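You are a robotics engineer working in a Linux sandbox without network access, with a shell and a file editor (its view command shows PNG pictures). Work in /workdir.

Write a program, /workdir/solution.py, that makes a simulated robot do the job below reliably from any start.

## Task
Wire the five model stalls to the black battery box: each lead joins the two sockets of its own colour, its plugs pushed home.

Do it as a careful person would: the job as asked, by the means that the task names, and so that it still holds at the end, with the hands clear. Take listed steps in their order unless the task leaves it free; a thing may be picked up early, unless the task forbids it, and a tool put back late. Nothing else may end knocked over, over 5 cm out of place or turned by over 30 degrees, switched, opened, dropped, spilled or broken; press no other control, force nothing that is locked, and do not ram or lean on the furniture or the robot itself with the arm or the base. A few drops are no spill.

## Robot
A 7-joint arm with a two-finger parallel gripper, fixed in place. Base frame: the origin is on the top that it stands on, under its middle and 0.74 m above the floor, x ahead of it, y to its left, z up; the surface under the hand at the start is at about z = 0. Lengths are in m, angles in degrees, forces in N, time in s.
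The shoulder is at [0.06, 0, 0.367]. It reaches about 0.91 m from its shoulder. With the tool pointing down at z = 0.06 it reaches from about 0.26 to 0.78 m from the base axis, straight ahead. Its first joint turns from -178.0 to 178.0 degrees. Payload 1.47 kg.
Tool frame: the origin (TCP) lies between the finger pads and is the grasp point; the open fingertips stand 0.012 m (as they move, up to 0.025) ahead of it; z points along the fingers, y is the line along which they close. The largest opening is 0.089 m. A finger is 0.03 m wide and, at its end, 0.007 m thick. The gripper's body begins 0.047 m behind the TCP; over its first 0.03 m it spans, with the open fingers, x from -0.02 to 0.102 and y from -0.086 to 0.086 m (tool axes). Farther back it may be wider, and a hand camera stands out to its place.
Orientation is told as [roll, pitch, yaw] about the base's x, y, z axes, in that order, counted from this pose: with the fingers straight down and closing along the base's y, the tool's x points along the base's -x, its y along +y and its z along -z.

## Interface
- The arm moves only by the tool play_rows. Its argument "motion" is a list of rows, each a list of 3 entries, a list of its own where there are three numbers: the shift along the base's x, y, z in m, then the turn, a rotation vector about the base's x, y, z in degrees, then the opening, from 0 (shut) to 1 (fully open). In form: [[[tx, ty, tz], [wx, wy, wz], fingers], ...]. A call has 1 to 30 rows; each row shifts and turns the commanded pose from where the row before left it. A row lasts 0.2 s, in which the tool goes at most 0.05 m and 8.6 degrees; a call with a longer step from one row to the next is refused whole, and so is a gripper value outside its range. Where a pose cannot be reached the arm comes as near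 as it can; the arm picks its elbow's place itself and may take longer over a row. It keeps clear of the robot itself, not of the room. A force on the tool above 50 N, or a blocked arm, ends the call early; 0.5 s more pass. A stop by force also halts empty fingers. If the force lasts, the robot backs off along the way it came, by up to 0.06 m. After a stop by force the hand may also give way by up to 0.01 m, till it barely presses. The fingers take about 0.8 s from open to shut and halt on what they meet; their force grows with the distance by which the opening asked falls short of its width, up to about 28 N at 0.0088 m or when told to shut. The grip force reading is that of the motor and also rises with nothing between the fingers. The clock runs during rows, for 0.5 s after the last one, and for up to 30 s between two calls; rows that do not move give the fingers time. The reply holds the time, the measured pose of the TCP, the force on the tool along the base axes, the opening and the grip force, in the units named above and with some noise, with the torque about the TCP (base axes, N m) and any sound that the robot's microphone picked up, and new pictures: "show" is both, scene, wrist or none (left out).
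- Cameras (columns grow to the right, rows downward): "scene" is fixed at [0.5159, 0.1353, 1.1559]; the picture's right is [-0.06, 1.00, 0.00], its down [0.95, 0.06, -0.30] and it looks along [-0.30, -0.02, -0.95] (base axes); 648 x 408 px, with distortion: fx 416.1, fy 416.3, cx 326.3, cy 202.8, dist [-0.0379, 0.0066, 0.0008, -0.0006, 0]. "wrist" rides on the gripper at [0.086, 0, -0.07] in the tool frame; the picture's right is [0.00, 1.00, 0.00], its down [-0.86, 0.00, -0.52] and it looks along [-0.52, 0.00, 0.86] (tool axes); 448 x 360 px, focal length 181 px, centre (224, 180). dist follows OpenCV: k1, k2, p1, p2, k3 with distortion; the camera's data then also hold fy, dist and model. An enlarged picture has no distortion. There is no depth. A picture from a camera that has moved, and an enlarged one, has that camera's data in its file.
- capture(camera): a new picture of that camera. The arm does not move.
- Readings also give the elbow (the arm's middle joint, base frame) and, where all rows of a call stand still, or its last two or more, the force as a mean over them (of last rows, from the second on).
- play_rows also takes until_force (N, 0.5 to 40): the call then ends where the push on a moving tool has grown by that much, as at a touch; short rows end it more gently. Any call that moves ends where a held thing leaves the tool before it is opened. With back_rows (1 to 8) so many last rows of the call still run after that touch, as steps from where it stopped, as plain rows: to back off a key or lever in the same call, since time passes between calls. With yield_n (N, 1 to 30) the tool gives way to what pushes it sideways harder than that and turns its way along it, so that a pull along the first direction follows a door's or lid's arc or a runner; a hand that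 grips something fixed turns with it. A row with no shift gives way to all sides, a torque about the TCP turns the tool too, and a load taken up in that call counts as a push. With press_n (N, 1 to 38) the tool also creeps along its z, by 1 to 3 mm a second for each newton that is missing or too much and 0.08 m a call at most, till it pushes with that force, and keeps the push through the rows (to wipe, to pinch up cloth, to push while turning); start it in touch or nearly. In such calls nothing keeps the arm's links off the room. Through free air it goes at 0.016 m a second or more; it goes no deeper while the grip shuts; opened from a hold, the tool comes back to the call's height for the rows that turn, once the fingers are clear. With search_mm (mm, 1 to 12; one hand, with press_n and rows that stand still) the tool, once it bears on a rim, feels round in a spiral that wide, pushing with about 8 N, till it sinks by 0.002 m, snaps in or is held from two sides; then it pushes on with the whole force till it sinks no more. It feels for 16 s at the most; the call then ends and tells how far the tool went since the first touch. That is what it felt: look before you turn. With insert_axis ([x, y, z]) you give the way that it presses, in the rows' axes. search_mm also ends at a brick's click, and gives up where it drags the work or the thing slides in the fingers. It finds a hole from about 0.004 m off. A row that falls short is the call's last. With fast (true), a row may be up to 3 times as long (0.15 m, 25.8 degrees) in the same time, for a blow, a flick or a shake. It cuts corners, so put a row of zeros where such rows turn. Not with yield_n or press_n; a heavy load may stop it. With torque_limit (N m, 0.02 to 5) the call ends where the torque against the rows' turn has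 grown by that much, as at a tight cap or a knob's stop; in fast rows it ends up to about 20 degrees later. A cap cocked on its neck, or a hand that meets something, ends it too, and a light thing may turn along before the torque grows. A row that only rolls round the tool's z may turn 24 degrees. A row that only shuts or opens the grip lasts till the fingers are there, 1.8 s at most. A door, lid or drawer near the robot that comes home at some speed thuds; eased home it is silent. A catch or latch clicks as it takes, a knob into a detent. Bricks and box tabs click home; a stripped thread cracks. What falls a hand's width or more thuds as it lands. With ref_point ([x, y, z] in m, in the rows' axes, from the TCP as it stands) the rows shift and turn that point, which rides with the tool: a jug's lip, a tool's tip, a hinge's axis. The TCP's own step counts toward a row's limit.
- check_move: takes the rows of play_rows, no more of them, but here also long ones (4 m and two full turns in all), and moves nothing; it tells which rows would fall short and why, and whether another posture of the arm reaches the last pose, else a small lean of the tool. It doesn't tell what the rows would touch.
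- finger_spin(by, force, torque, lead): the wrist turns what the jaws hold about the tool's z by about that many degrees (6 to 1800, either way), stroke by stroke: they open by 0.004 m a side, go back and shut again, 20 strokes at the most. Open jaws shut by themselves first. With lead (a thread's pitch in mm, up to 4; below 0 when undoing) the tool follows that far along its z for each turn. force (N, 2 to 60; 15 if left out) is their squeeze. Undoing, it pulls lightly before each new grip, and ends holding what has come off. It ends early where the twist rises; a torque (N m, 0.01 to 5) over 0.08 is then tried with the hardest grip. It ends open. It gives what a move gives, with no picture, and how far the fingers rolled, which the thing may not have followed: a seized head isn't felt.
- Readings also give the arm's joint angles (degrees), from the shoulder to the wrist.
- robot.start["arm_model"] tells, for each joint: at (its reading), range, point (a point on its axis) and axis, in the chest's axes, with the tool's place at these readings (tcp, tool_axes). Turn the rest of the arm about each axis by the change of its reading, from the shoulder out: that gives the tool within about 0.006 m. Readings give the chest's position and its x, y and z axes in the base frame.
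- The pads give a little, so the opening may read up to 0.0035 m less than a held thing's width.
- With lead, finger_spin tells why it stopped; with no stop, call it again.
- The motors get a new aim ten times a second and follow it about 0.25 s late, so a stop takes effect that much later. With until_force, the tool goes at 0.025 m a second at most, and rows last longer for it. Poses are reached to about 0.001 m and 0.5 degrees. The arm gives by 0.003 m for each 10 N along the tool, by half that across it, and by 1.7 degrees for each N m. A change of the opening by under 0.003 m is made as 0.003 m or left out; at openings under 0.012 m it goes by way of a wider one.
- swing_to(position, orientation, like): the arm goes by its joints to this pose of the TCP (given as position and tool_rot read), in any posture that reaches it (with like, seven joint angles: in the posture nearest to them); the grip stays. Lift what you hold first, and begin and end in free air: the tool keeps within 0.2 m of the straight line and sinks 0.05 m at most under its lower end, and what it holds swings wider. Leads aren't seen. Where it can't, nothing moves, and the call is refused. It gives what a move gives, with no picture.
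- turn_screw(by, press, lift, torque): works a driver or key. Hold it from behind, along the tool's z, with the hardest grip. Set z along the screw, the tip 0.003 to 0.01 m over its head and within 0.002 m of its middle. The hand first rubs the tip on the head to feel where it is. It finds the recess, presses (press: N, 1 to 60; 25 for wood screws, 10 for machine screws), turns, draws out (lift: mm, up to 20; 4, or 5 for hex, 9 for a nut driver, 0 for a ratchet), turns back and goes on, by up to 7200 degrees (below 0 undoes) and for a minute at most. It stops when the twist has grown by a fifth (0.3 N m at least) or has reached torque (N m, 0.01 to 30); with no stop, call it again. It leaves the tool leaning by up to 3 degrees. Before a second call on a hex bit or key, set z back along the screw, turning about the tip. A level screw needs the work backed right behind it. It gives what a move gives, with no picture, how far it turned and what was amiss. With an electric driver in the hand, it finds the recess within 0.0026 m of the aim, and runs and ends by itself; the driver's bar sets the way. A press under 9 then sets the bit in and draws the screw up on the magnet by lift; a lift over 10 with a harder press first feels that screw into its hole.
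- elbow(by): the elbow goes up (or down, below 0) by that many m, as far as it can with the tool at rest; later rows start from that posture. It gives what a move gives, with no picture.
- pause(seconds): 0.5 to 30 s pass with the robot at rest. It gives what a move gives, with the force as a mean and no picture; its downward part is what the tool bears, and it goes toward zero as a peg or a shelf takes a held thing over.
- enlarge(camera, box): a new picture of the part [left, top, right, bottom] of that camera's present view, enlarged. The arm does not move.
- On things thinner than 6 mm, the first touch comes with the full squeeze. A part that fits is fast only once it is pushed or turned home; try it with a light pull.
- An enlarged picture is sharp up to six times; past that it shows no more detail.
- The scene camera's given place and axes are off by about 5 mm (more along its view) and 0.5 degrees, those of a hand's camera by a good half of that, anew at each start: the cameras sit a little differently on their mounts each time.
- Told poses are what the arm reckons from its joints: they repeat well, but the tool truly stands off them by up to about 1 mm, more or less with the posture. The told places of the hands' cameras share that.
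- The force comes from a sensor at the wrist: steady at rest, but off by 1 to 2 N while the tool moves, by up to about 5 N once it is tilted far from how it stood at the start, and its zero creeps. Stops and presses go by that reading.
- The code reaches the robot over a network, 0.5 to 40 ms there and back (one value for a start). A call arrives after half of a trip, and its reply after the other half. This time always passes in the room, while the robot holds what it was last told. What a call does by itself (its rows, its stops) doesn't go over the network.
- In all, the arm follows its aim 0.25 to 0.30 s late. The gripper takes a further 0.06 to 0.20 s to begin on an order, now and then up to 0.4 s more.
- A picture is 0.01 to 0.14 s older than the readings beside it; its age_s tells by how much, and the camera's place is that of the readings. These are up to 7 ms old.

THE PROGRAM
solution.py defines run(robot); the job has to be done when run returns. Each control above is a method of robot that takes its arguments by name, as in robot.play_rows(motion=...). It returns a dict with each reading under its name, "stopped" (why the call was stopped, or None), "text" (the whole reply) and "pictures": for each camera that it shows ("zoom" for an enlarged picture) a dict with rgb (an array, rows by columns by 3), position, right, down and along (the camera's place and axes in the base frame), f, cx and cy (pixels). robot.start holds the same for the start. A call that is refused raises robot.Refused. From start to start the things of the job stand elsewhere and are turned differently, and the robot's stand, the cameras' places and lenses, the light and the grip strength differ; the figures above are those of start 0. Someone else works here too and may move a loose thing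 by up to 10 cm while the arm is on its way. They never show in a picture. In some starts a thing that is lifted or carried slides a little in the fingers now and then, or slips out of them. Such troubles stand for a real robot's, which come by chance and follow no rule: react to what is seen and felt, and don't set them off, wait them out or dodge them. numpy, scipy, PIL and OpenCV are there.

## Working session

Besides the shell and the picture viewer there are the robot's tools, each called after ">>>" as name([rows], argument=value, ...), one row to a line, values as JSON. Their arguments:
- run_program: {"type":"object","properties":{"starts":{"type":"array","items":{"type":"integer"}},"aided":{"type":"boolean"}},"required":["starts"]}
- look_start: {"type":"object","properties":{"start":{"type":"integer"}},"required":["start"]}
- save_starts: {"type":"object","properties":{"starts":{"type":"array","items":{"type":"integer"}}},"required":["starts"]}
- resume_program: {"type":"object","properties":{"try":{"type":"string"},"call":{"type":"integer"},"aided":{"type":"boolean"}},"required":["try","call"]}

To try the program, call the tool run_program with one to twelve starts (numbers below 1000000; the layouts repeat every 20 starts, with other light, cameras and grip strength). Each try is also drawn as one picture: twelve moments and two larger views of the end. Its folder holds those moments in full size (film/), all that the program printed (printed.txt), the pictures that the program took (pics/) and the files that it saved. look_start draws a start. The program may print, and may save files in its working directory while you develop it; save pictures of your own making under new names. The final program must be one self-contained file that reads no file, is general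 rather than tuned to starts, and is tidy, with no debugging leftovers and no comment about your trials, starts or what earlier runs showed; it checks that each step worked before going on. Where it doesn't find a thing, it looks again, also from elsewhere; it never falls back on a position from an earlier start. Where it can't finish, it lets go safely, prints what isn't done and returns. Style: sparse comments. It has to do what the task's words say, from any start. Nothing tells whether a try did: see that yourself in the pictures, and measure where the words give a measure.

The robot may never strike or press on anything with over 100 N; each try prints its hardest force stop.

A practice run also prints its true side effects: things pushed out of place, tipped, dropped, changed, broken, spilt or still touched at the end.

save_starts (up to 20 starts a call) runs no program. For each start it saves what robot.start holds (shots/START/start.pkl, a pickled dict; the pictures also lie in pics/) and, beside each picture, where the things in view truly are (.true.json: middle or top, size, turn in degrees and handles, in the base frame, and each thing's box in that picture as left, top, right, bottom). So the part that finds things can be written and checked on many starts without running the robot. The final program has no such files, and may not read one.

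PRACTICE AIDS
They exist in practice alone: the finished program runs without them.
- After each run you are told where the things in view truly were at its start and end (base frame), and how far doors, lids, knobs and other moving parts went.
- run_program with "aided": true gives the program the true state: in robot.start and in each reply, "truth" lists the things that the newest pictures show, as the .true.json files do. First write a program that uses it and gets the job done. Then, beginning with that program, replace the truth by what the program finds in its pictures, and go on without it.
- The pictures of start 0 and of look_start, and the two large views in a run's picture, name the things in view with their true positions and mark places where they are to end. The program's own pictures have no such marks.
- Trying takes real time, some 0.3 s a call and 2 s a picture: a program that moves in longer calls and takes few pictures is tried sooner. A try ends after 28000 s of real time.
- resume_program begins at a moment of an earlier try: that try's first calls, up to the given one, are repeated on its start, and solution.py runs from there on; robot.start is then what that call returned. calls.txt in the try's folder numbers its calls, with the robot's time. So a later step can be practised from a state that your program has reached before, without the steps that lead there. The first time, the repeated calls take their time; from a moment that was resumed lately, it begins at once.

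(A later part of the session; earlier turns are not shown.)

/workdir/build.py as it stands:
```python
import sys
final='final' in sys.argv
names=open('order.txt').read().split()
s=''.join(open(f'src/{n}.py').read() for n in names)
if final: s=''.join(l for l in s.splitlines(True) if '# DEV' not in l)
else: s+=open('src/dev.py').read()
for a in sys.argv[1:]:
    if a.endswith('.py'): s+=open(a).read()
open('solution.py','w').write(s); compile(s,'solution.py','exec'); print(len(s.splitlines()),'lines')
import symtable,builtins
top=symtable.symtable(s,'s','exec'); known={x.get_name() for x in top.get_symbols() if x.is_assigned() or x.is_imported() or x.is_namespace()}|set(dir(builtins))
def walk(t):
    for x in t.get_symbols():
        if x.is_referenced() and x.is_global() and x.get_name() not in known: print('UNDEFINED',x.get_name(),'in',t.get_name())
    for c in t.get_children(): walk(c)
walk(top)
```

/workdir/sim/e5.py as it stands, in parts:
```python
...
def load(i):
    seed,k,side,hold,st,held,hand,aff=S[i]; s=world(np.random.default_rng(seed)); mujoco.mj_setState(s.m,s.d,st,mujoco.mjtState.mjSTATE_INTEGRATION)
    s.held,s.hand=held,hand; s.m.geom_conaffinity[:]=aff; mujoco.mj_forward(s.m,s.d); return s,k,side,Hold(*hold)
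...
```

View /workdir/runs/034_start14/film.png

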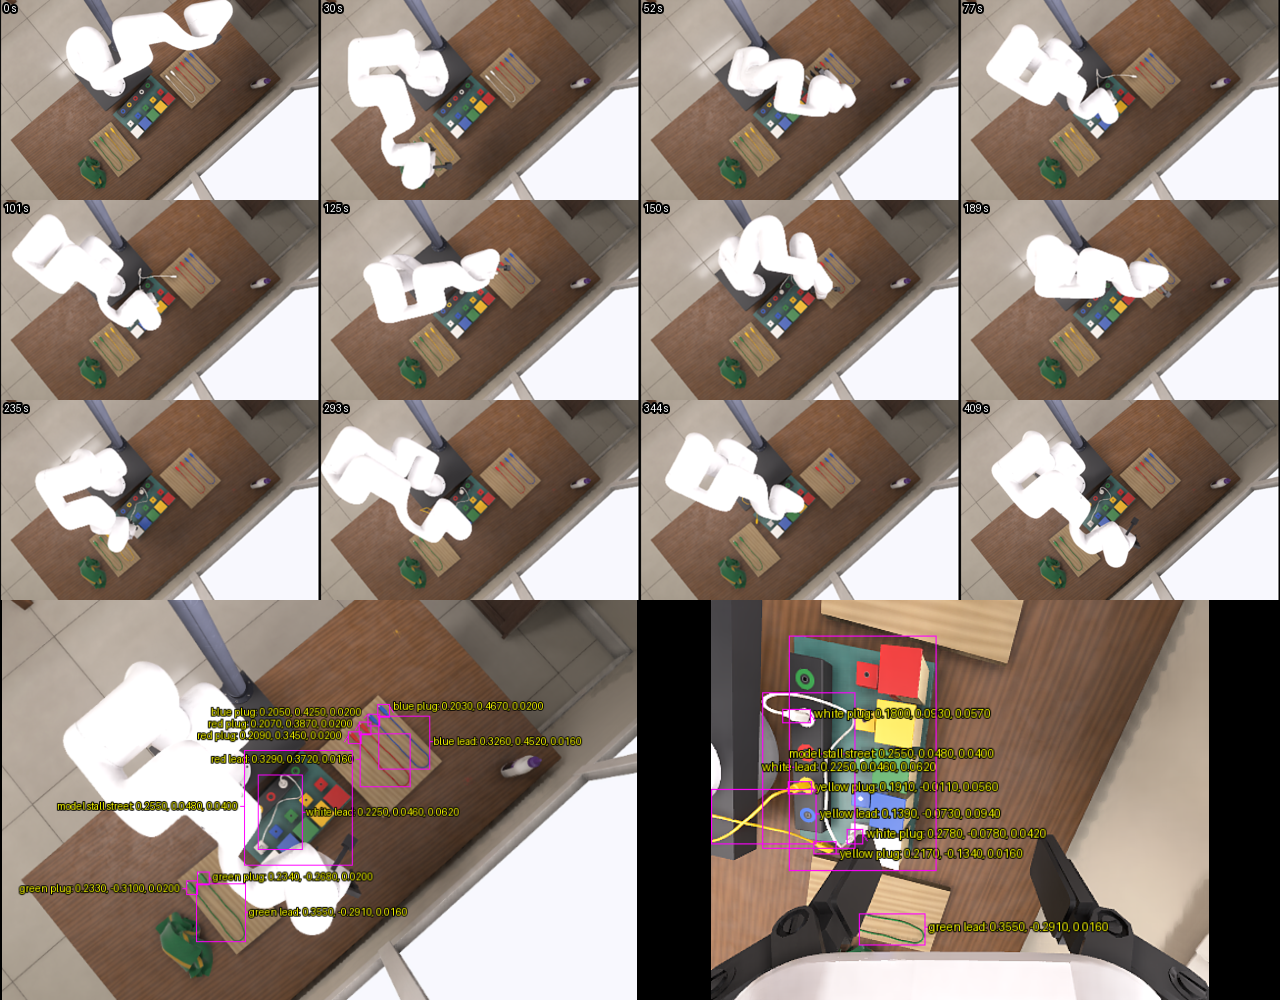

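```bash
cd /workdir && ls runs/034_start14 | grep -v pkl; cat tr.py; python3 lg.py 034_start14 3 | cut -c1-150 | grep -vE "play_ u|swing" | head -90
```

```text
calls.txt
film
film.png
log.txt
pics
printed.txt
solution.py
import sys,pickle,glob,numpy as np
r,name=sys.argv[1],sys.argv[2]
last=None
for f in sorted(glob.glob(f'runs/{r}/v*.pkl')):
    t=pickle.load(open(f,'rb')).get('truth') or []
    cur=[(np.round(x['centre'],4).tolist(),x.get('tilt'),x.get('yaw')) for x in t if x['name']==name]
    if cur and cur!=last: print(f[-7:-4],cur); last=cur
 # 188 play_ 259.9 [0.3567, -0.2166, 0.2696] [-41 -15 5 143 2 53 8] 0.0888 [0.0, 0.4, 0.1] g 0.1 
 # 190 play_ 261.6 [0.2432, -0.33, 0.27] [-50 -14 -10 141 -3 53 -14] 0.0888 [0.0, 0.4, -0.1] g 0.0 
plugs yellow [(array([ 0.236, -0.184, 0.019]), 180, 1, 0.89, 'err[ 0.9 -0.2 -0.5]mm 2deg'), (array([ 0.235, -0.226, 0.019]), 180, 2, 0.88, 'err[ 1.4 -
PLAN [ 0.236 -0.184 0.02 ] 30 [-18. 45. -7. 120. -18. 73. 169.] 1.4
 # 193 play_ 267.8 [0.2547, -0.1839, 0.1997] [-15 20 -9 126 -19 92 165] 0.0244 [0.1, -0.3, 0.2] g 0.0 
 # 194 play_ 269.1 [0.3692, -0.2247, 0.1997] [-15 39 -10 94 -16 103 160] 0.0244 [0.3, 0.0, -0.1] g 0.1 
 # 196 play_ 271.1 [0.3698, -0.1444, 0.1998] [ -9 35 -7 101 -11 102 167] 0.0244 [0.2, -0.3, 0.0] g 0.1 
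 # 198 play_ 272.6 [0.2551, -0.1846, 0.1996] [-12 20 -13 126 -18 91 164] 0.0244 [0.3, 0.0, 0.0] g 0.0 
SIGHT [ 0.4 -0. 0.5] 0 slope 0 0.95 err[ 1.3 -0.2 0.5]mm 0deg
 # 199 play_ 275.6 [0.2559, -0.1847, 0.0577] [-15 43 -10 121 -16 74 167] 0.0244 [0.3, 0.0, 0.0] g 0.1 
 # 201 play_ 278.9 [0.2562, -0.184, 0.0406] [-16 46 -9 119 -16 73 168] 0.0244 [0.2, 0.0, 0.0] g 0.0 
touch True [0.7 0.4 0.7]
 # 202 play_ 280.0 [0.2562, -0.184, 0.0405] [-16 46 -9 119 -16 73 168] 0.0119 [0.1, -0.1, -0.1] g 28.2 
 HELD (-8.1,0.0,28.8,29) near 0.50 0.50 true(-7.3,-0.2,28.6,30) tiperr 1.0 da -0 prior (-8.1,0.0,26.9,30) near (-8.1,0.0,28.8,29) far (-8.1,0.0,28.9,2
 # 205 play_ 286.9 [0.3405, -0.2042, 0.5861] [ 18 -8 -47 77 -5 121 7] 0.0119 [0.1, 0.2, -0.3] g 28.0 
 # 206 play_ 293.4 [0.2235, -0.0479, 0.3204] [ 28 -41 -22 150 -20 99 -9] 0.0119 [0.3, 0.0, -0.3] g 28.0 
 # 207 play_ 294.8 [0.2081, -0.0005, 0.2123] [ 32 -32 -22 164 -17 77 -2] 0.0119 [0.1, 0.1, -0.3] g 27.6 
 # 209 play_ 298.6 [0.2088, -0.0011, 0.1508] [ 32 -19 -25 168 -18 60 -2] 0.0119 [0.3, 0.0, -0.2] g 27.7 
track [1, 2, 6] 3 [ 0.3 -1.6 -3.1] merr[-0.1 -1. ] -0.2 at [0.255, 0.048]
 HELD (-8.3,1.0,29.4,29) near 0.47 0.47 true(-7.8,-0.3,28.4,29) tiperr 0.9 da 1 prior (-8.1,0.0,28.8,29) near (-8.3,1.0,29.4,29) far (-8.6,1.0,29.8,31
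 # 212 play_ 305.6 [0.2, -0.0154, 0.0982] [ 30 -5 -26 170 -18 44 -5] 0.0119 [0.1, 0.2, 0.1] g 27.8 
 # 213 play_ 308.3 [0.2083, -0.0009, 0.0908] [ 31 -1 -22 168 -13 42 -5] 0.0119 [0.1, 0.2, -0.1] g 27.7 
 HELD (-8.3,1.0,29.4,29) prior 0.34 0.35 true(-7.5,0.2,28.2,29) tiperr 1.2 da 1 prior (-8.3,1.0,29.4,29) near (-8.4,1.9,28.4,32) far (-1.7,2.2,20.4,86
track [1] 1 [ 0.4 -0.6 1.4] merr[ 0.2 -1.6] -0.2 at [0.255, 0.048]
 odd 1.2 61
 # 215 play_ 309.9 [0.2055, -0.0071, 0.0918] [ 30 -2 -23 169 -15 42 -5] 0.0119 [0.3, 0.0, -0.2] g 28.0 
NOTE sweep 58 30 -0.8
 # 217 play_ 313.0 [0.2064, -0.0076, 0.0867] [ 30 0 -23 169 -14 40 -6] 0.0119 [0.0, 0.2, -0.2] g 28.2 
 # 219 play_ 317.4 [0.2099, -0.0021, 0.0915] [ 30 -1 -22 168 -13 42 -5] 0.0119 [0.1, 0.2, -0.3] g 27.5 
 HELD (-8.5,1.0,30.0,31) near 0.41 0.44 true(-6.7,0.1,28.6,31) tiperr 2.3 da -0 prior (-8.3,1.0,29.4,29) near (-8.5,1.0,30.0,31) far (-7.8,1.2,29.2,38
track [1] 1 [ 0.2 0.3 -0.2] merr[ 0.4 -1.3] -0.2 at [0.255, 0.048]
 odd 1.43 61
 # 221 play_ 318.5 [0.207, -0.006, 0.0924] [ 30 -1 -22 168 -14 43 -6] 0.0119 [0.0, 0.1, -0.2] g 27.9 
NOTE sweep 51 30 -1.3
 # 223 play_ 321.9 [0.2066, -0.0073, 0.0862] [ 30 1 -22 168 -13 41 -6] 0.0119 [0.3, 0.3, 0.0] g 27.8 
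 # 225 play_ 326.4 [0.2113, -0.0023, 0.0918] [ 30 0 -21 167 -13 43 -6] 0.0119 [0.3, 0.1, -0.2] g 27.6 
 HELD (-8.2,1.5,29.6,33) near 0.41 0.44 true(-7.2,0.7,28.4,31) tiperr 0.8 da 2 prior (-8.5,1.0,30.0,31) near (-8.2,1.5,29.6,33) far (-7.7,1.4,28.7,36)
track [1] 1 [ 0.1 -0.2 0.5] merr[ 0.5 -1.5] -0.1 at [0.255, 0.048]
 odd 1.31 61
 # 227 play_ 327.4 [0.216, 0.0032, 0.0913] [ 31 3 -20 164 -10 45 -6] 0.0119 [0.2, -0.1, -0.4] g 28.1 
NOTE sweep 231 30 -1.0
 # 229 play_ 330.8 [0.215, 0.004, 0.0856] [ 31 5 -20 164 -9 43 -6] 0.0119 [0.2, 0.2, -0.1] g 28.1 
 # 231 play_ 335.3 [0.2102, -0.001, 0.0907] [ 30 3 -20 165 -11 44 -6] 0.0119 [0.2, 0.1, -0.2] g 28.0 
 HELD (-8.0,1.1,29.0,32) near 0.43 0.45 true(-7.2,-0.4,28.1,31) tiperr 0.7 da 2 prior (-8.2,1.5,29.6,33) near (-8.0,1.1,29.0,32) far (-7.4,1.1,28.2,36
 odd 1.37 61
 # 233 play_ 337.3 [0.2096, -0.0012, 0.1508] [ 29 -14 -19 165 -14 61 -4] 0.0119 [0.2, 0.2, -0.3] g 27.8 
 # 243 play_ 344.1 [0.2051, 0.0045, 0.1505] [ 33 -18 -14 169 -20 60 -10] 0.0119 [0.1, 0.0, -0.1] g 27.8 
track [0, 1, 2, 6] 4 [0. 0.4 0.4] merr[ 0.5 -1. ] -0.1 at [0.255, 0.048]
 HELD (-7.9,1.3,29.1,32) near 0.44 0.46 true(-7.4,0.0,28.9,30) tiperr 0.1 da 1 prior (-8.0,1.1,29.0,32) near (-7.9,1.3,29.1,32) far (-7.0,1.2,28.0,30)
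 # 246 play_ 351.1 [0.1964, -0.0087, 0.0978] [ 28 -5 -13 172 -25 44 -8] 0.0119 [0.1, 0.0, -0.1] g 28.0 
 # 247 play_ 353.8 [0.2042, 0.0053, 0.0903] [ 28 -1 -10 170 -22 42 -8] 0.0119 [0.0, 0.2, -0.1] g 27.8 
 HELD (-8.2,1.0,29.6,30) near 0.49 0.50 true(-7.2,0.5,28.2,30) tiperr 2.1 da -1 prior (-7.9,1.3,29.1,32) near (-8.2,1.0,29.6,30) far (-7.8,1.0,29.4,28
track [0, 1] 2 [-0.8 0.5 9.1] merr[-0.3 -0.5] 0.4 at [0.255, 0.048]
 odd 1.28 61
 # 249 play_ 354.8 [0.1989, 0.0008, 0.0918] [ 27 -4 -11 172 -24 40 -8] 0.0119 [0.0, 0.1, 0.1] g 27.7 
NOTE sweep 36 30 -0.8
 # 251 play_ 358.0 [0.2007, 0.0006, 0.0861] [ 27 -2 -11 172 -24 39 -8] 0.0119 [0.2, 0.3, 0.2] g 28.2 
 # 253 play_ 362.5 [0.2064, 0.0037, 0.0916] [ 27 -3 -11 171 -23 41 -8] 0.0119 [0.1, 0.2, -0.1] g 27.7 
 HELD (-8.6,0.9,29.8,29) near 0.52 0.52 true(-7.6,-0.1,28.1,29) tiperr 1.9 da 0 prior (-8.2,1.0,29.6,30) near (-8.6,0.9,29.8,29) far (-8.2,0.9,29.5,28
track [0] 1 [-1.1 -0.4 -2.4] merr[-1.4 -0.9] 0.3 at [0.255, 0.048]
 odd 2.09 61
 # 255 play_ 363.5 [0.2005, 0.0001, 0.0925] [ 26 -5 -11 172 -24 40 -8] 0.0119 [0.2, 0.1, 0.0] g 27.9 
NOTE sweep 40 30 -1.0
 # 257 play_ 366.8 [0.1996, 0.0003, 0.0868] [ 26 -3 -11 172 -24 39 -8] 0.0119 [0.1, 0.2, 0.1] g 28.1 
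 # 259 play_ 371.3 [0.2043, 0.0039, 0.0915] [ 26 -4 -10 172 -23 40 -8] 0.0119 [0.3, 0.1, -0.3] g 27.8 
 HELD (-8.7,1.0,29.6,28) near 0.50 0.50 true(-8.0,-0.0,28.0,28) tiperr 1.8 da -0 prior (-8.6,0.9,29.8,29) near (-8.7,1.0,29.6,28) far (-8.7,1.0,29.5,2
track [0, 1] 2 [0.2 0.4 1.2] merr[-1.3 -0.5] 0.3 at [0.255, 0.048]
 odd 1.77 61
 # 261 play_ 372.3 [0.2089, 0.0092, 0.0931] [ 27 -4 -10 171 -22 40 -8] 0.0119 [0.1, 0.1, -0.1] g 27.7 
NOTE sweep 228 30 -0.8
 # 263 play_ 375.6 [0.2084, 0.0081, 0.0874] [ 26 -3 -10 172 -23 38 -8] 0.0119 [0.2, 0.2, -0.1] g 27.5 
 # 265 play_ 380.1 [0.2038, 0.0042, 0.0921] [ 26 -5 -10 173 -23 39 -8] 0.0119 [0.1, 0.3, -0.2] g 28.0 
 HELD (-8.7,0.9,29.5,28) near 0.51 0.50 true(-7.6,-0.0,27.9,30) tiperr 2.7 da -2 prior (-8.7,1.0,29.6,28) near (-8.7,0.9,29.5,28) far (-8.8,0.9,29.4,2
track [1] 1 [0.2 0. 0.2] merr[-1.1 -0.5] 0.3 at [0.255, 0.048]
 odd 1.27 61
 # 267 play_ 381.1 [0.2042, 0.0035, 0.0922] [ 26 -5 -10 172 -23 39 -9] 0.0119 [0.3, 0.2, -0.2] g 27.7 
 # 268 play_ 382.1 [0.2042, 0.0035, 0.0922] [ 26 -5 -10 172 -23 39 -9] 0.0119 [0.2, 0.1, -0.1] g 28.7 
 # 269 play_ 383.2 [0.2043, 0.0035, 0.089] [ 26 -4 -10 172 -24 38 -8] 0.0119 [0.1, 0.2, -0.1] g 27.4 
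 # 270 play_ 383.9 [0.2042, 0.0035, 0.0875] [ 26 -3 -10 172 -24 38 -8] 0.0119 [0.3, 0.2, -0.2] g 28.1 
 # 271 play_ 384.7 [0.2043, 0.0037, 0.0865] [ 26 -3 -10 172 -24 38 -8] 0.0119 [0.2, 0.1, -0.1] g 27.7 
 # 272 play_ 385.4 [0.2042, 0.0036, 0.0852] [ 26 -2 -10 172 -24 37 -8] 0.0119 [1.4, -2.7, 1.1] g 28.1 
 # 273 play_ 386.2 [0.2046, 0.0034, 0.0835] [ 25 -2 -10 172 -24 37 -8] 0.0119 [0.6, -0.4, 2.2] g 28.0 
 # 274 play_ 386.9 [0.2046, 0.0036, 0.0825] [ 26 -1 -10 172 -25 36 -7] 0.0119 [1.6, -3.1, 3.9] g 27.9 
 # 275 play_ 387.7 [0.2045, 0.0036, 0.0818] [ 25 -1 -10 172 -24 36 -8] 0.0119 [-0.3, -1.0, 5.3] g 28.0 
 # 276 play_ 388.4 [0.2044, 0.0035, 0.0808] [ 25 -1 -10 172 -25 36 -7] 0.0119 [1.0, -1.5, 7.6] g 27.7 
 # 277 play_ 389.2 [0.2044, 0.0034, 0.0793] [ 25 0 -10 172 -25 36 -7] 0.0119 [-0.1, 1.0, 8.0] g 27.7 
 # 278 play_ 389.9 [0.2045, 0.0037, 0.078] [ 25 0 -10 172 -25 35 -7] 0.0119 [1.3, -0.8, 8.0] g 27.7 snap 
 # 279 play_ 390.7 [0.2045, 0.0034, 0.0766] [ 25 1 -10 172 -25 35 -7] 0.0119 [1.1, -1.5, 10.3] g 28.1 
 # 280 play_ 391.4 [0.2046, 0.0035, 0.0765] [ 25 1 -10 171 -25 35 -7] 0.0119 [0.8, -1.8, 15.0] g 27.8 
press [ 0. -0.] 2@-3.5 4@-4.5 5@-5.2 8@-6.2 8@-7.7 8@-9.0 10@-10.4 15@-10.5 snap
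```

```bash
cd /workdir && python3 tr.py 034_start14 'yellow plug' | cut -c1-130 | tail -22; grep -n "# pic" runs/034_start14/log.txt | tail -30 | awk '{printf "%s ", $NF}'; cat sh.py; grep -B2 "  odd" runs/034_start14/log.txt | grep -o "pic [0-9]*$" | tr '\n' ' '
```

```text
000 [([0.236, -0.184, 0.02], 90, -91.0), ([0.235, -0.226, 0.02], 90, -91.0)]
043 [([0.19, -0.01, 0.131], 1, 115.0), ([0.212, -0.131, 0.019], 41, 147.0)]
045 [([0.19, -0.01, 0.071], 1, 116.0), ([0.212, -0.131, 0.018], 44, 47.0)]
046 [([0.192, -0.011, 0.071], 1, 116.0), ([0.214, -0.132, 0.017], 47, 45.0)]
047 [([0.193, -0.012, 0.072], 0, 116.0), ([0.214, -0.133, 0.017], 48, 44.0)]
048 [([0.191, -0.01, 0.072], 2, 116.0), ([0.214, -0.133, 0.017], 48, 44.0)]
049 [([0.19, -0.011, 0.131], 2, 136.0), ([0.215, -0.133, 0.017], 48, 44.0)]
051 [([0.19, -0.01, 0.071], 1, 136.0), ([0.215, -0.133, 0.017], 49, 50.0)]
052 [([0.192, -0.011, 0.072], 1, 136.0), ([0.216, -0.134, 0.016], 50, 48.0)]
053 [([0.19, -0.011, 0.072], 1, 136.0), ([0.216, -0.134, 0.016], 50, 47.0)]
054 [([0.19, -0.01, 0.072], 2, 136.0), ([0.216, -0.134, 0.016], 51, 47.0)]
055 [([0.191, -0.011, 0.056], 0, 136.0), ([0.217, -0.134, 0.016], 50, 47.0)]
058 [([0.191, -0.011, 0.056], 0, 136.0), ([0.217, -0.134, 0.016], 51, 47.0)]
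29 30 31 32 33 34 35 36 37 38 39 40 41 42 43 44 45 46 47 48 49 50 51 52 53 54 55 56 57 58 import sys,pickle,cv2,numpy as np
r=sys.argv[1]; ims=[]
for k in sys.argv[2:]:
    im=pickle.load(open(f'runs/{r}/v{int(k):03d}.pkl','rb'))['rgb'][...,::-1].copy()
    cv2.putText(im,k,(4,18),0,.6,(0,255,255),2); ims.append(im)
cols=3 if len(ims)>4 else 2
h,w=ims[0].shape[:2]; M=np.zeros((-(-len(ims)//cols)*h,cols*w,3),np.uint8)
for k,i in enumerate(ims): M[k//cols*h:k//cols*h+h,k%cols*w:k%cols*w+w]=cv2.resize(i,(w,h))
cv2.imwrite('v/a.png',M)
pic 17 pic 35 pic 45 pic 46 pic 47 pic 48 pic 48 pic 51 pic 52 pic 53 pic 54 
```

```bash
cd /workdir && python3 sh.py 034_start14 43 45 47 51 53 57
```

```text
(no output)
```

View /workdir/v/a.png

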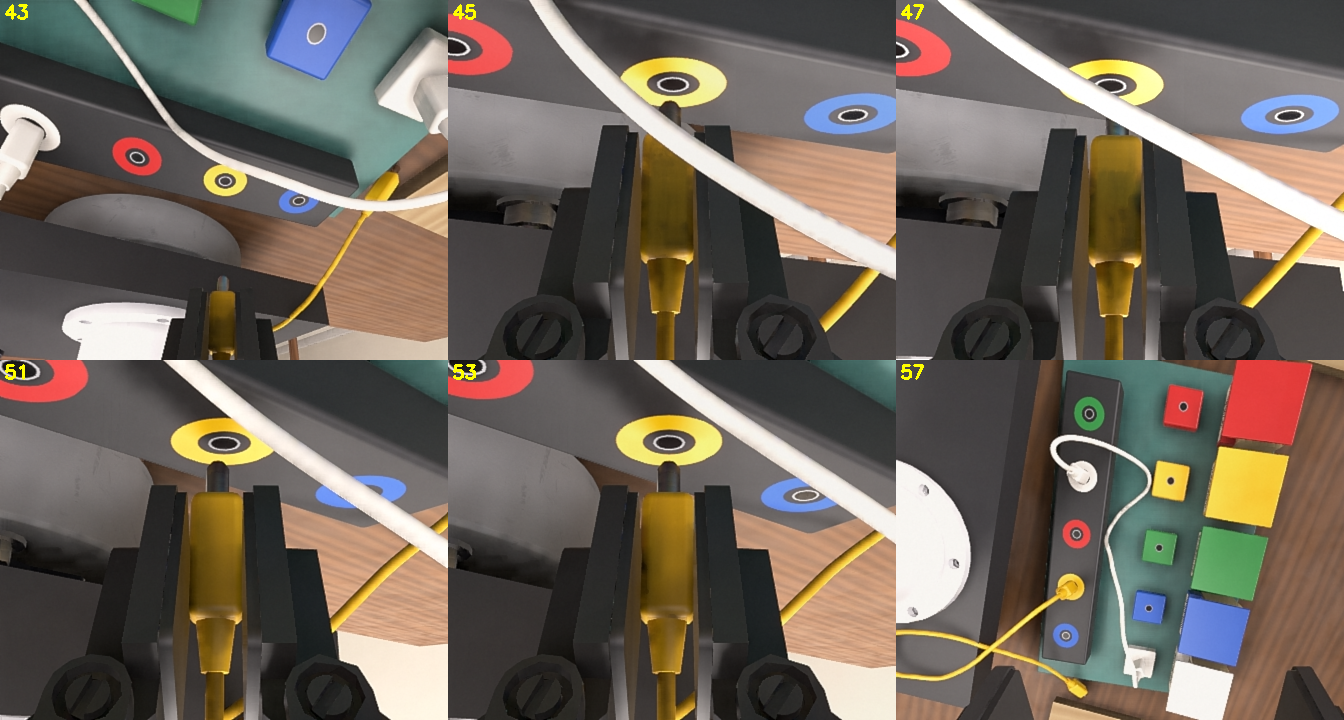

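```bash
cd /workdir && ls runs/034_start14/film runs/034_start14/pics | tail -25 | tr '\n' ' '; python3 - <<'EOF'
import pickle,cv2,numpy as np,glob
ims=[pickle.load(open(f'/workdir/runs/034_start14/v{k:03d}.pkl','rb'))['rgb'][...,::-1] for k in (56,57,58)]
for r in ('024_start7','024_start15','024_start11'):
    f=sorted(glob.glob(f'/workdir/runs/{r}/v*.pkl'))[-1]; ims.append(pickle.load(open(f,'rb'))['rgb'][...,::-1])
ims=[cv2.resize(i,(448,360)) for i in ims]
cv2.imwrite('/workdir/v/a.png',np.vstack([np.hstack(ims[:3]),np.hstack(ims[3:])]))
EOF
```

```text
255_zoom.png 262_zoom.json 262_zoom.png 268_zoom.json 268_zoom.png 281_zoom.json 281_zoom.png 282_zoom.json 282_zoom.png 285_zoom.json 285_zoom.png 292_zoom.json 292_zoom.png 298_zoom.json 298_zoom.png 304_zoom.json 304_zoom.png 320_zoom.json 320_zoom.png 323_zoom.json 323_zoom.png 328_zoom.json 328_zoom.png 330_zoom.json 330_zoom.png 
```

View /workdir/v/a.png

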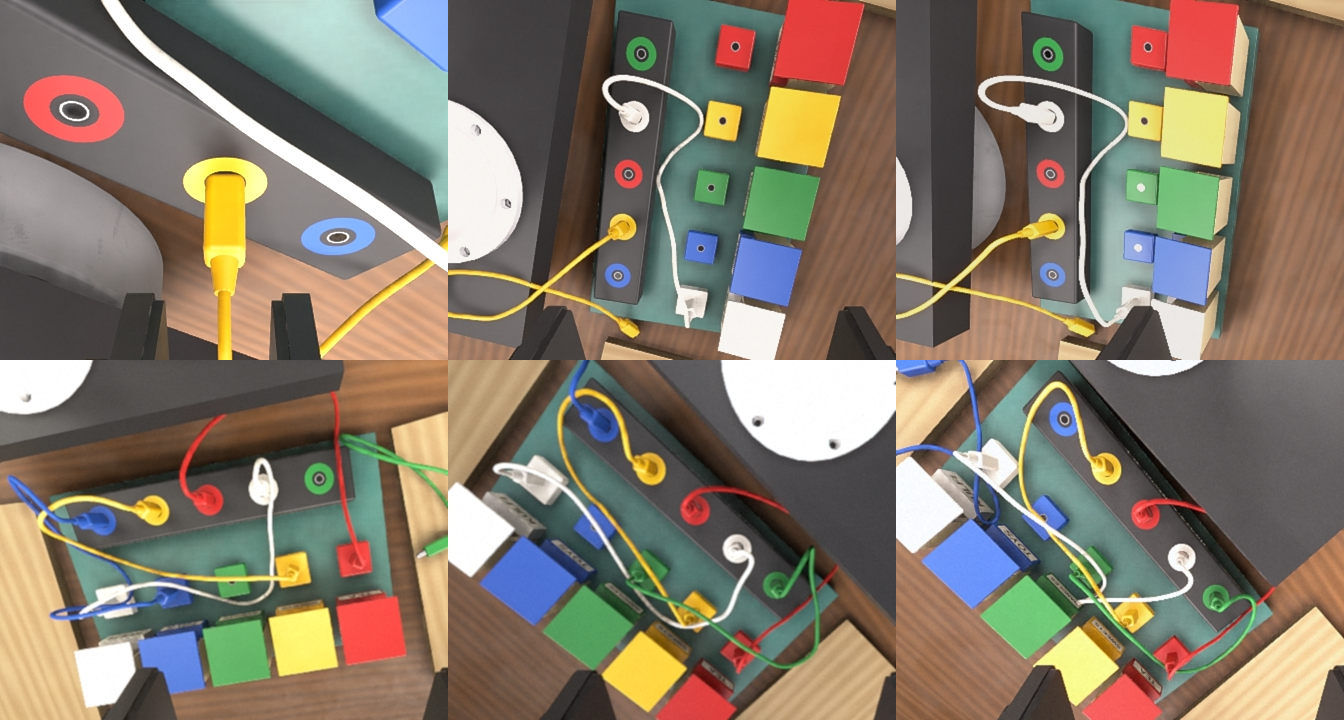

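```bash
cd /workdir && for r in 034_start14 034_start16 024_start7 024_start4 024_start15 024_start1 024_start11 024_start13 022_start* 011_start*; do d=runs/${r#runs/}; for d in $(ls -d $d 2>/dev/null); do a=$(stat -c %Y $d/v000.pkl); f=$(ls $d/v*.pkl | tail -1); b=$(stat -c %Y $f); t=$(tail -1 $d/calls.txt | cut -c1-40); echo "$d $(date -d @$a +%H:%M) $(date -d @$b +%H:%M) $((b-a)) $t"; done; done; nproc
```

```text
runs/034_start14 16:46 17:03 1020 290 408.7 s enlarge
runs/034_start16 16:46 16:59 773 239 342.4 s enlarge
runs/024_start7 11:51 13:01 4186 803 1300.5 s enlarge
runs/024_start4 11:51 12:34 2551 647 954.3 s enlarge
runs/024_start15 11:51 12:47 3364 736 1092.6 s enlarge
runs/024_start1 11:51 12:56 3865 785 1199.0 s enlarge
runs/024_start11 11:52 13:25 5584 816 1315.3 s enlarge
runs/024_start13 11:52 12:43 3075 839 1279.7 s enlarge
runs/022_start0 04:02 04:54 3071 645 1020.5 s enlarge
runs/022_start12 04:03 05:17 4475 717 1164.7 s enlarge
runs/022_start4 04:03 04:44 2482 587 945.4 s enlarge
runs/022_start7 04:02 05:18 4557 769 1258.1 s enlarge
runs/011_start0 22:45 22:45 14 14 18.0 s enlarge
runs/011_start12 22:45 22:45 13 14 18.0 s enlarge
runs/011_start4 22:45 23:07 1316 378 537.7 s enlarge
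2
```

```bash
cd /workdir && python3 build.py && cp -r src src_v7
```

```text
1829 lines
```

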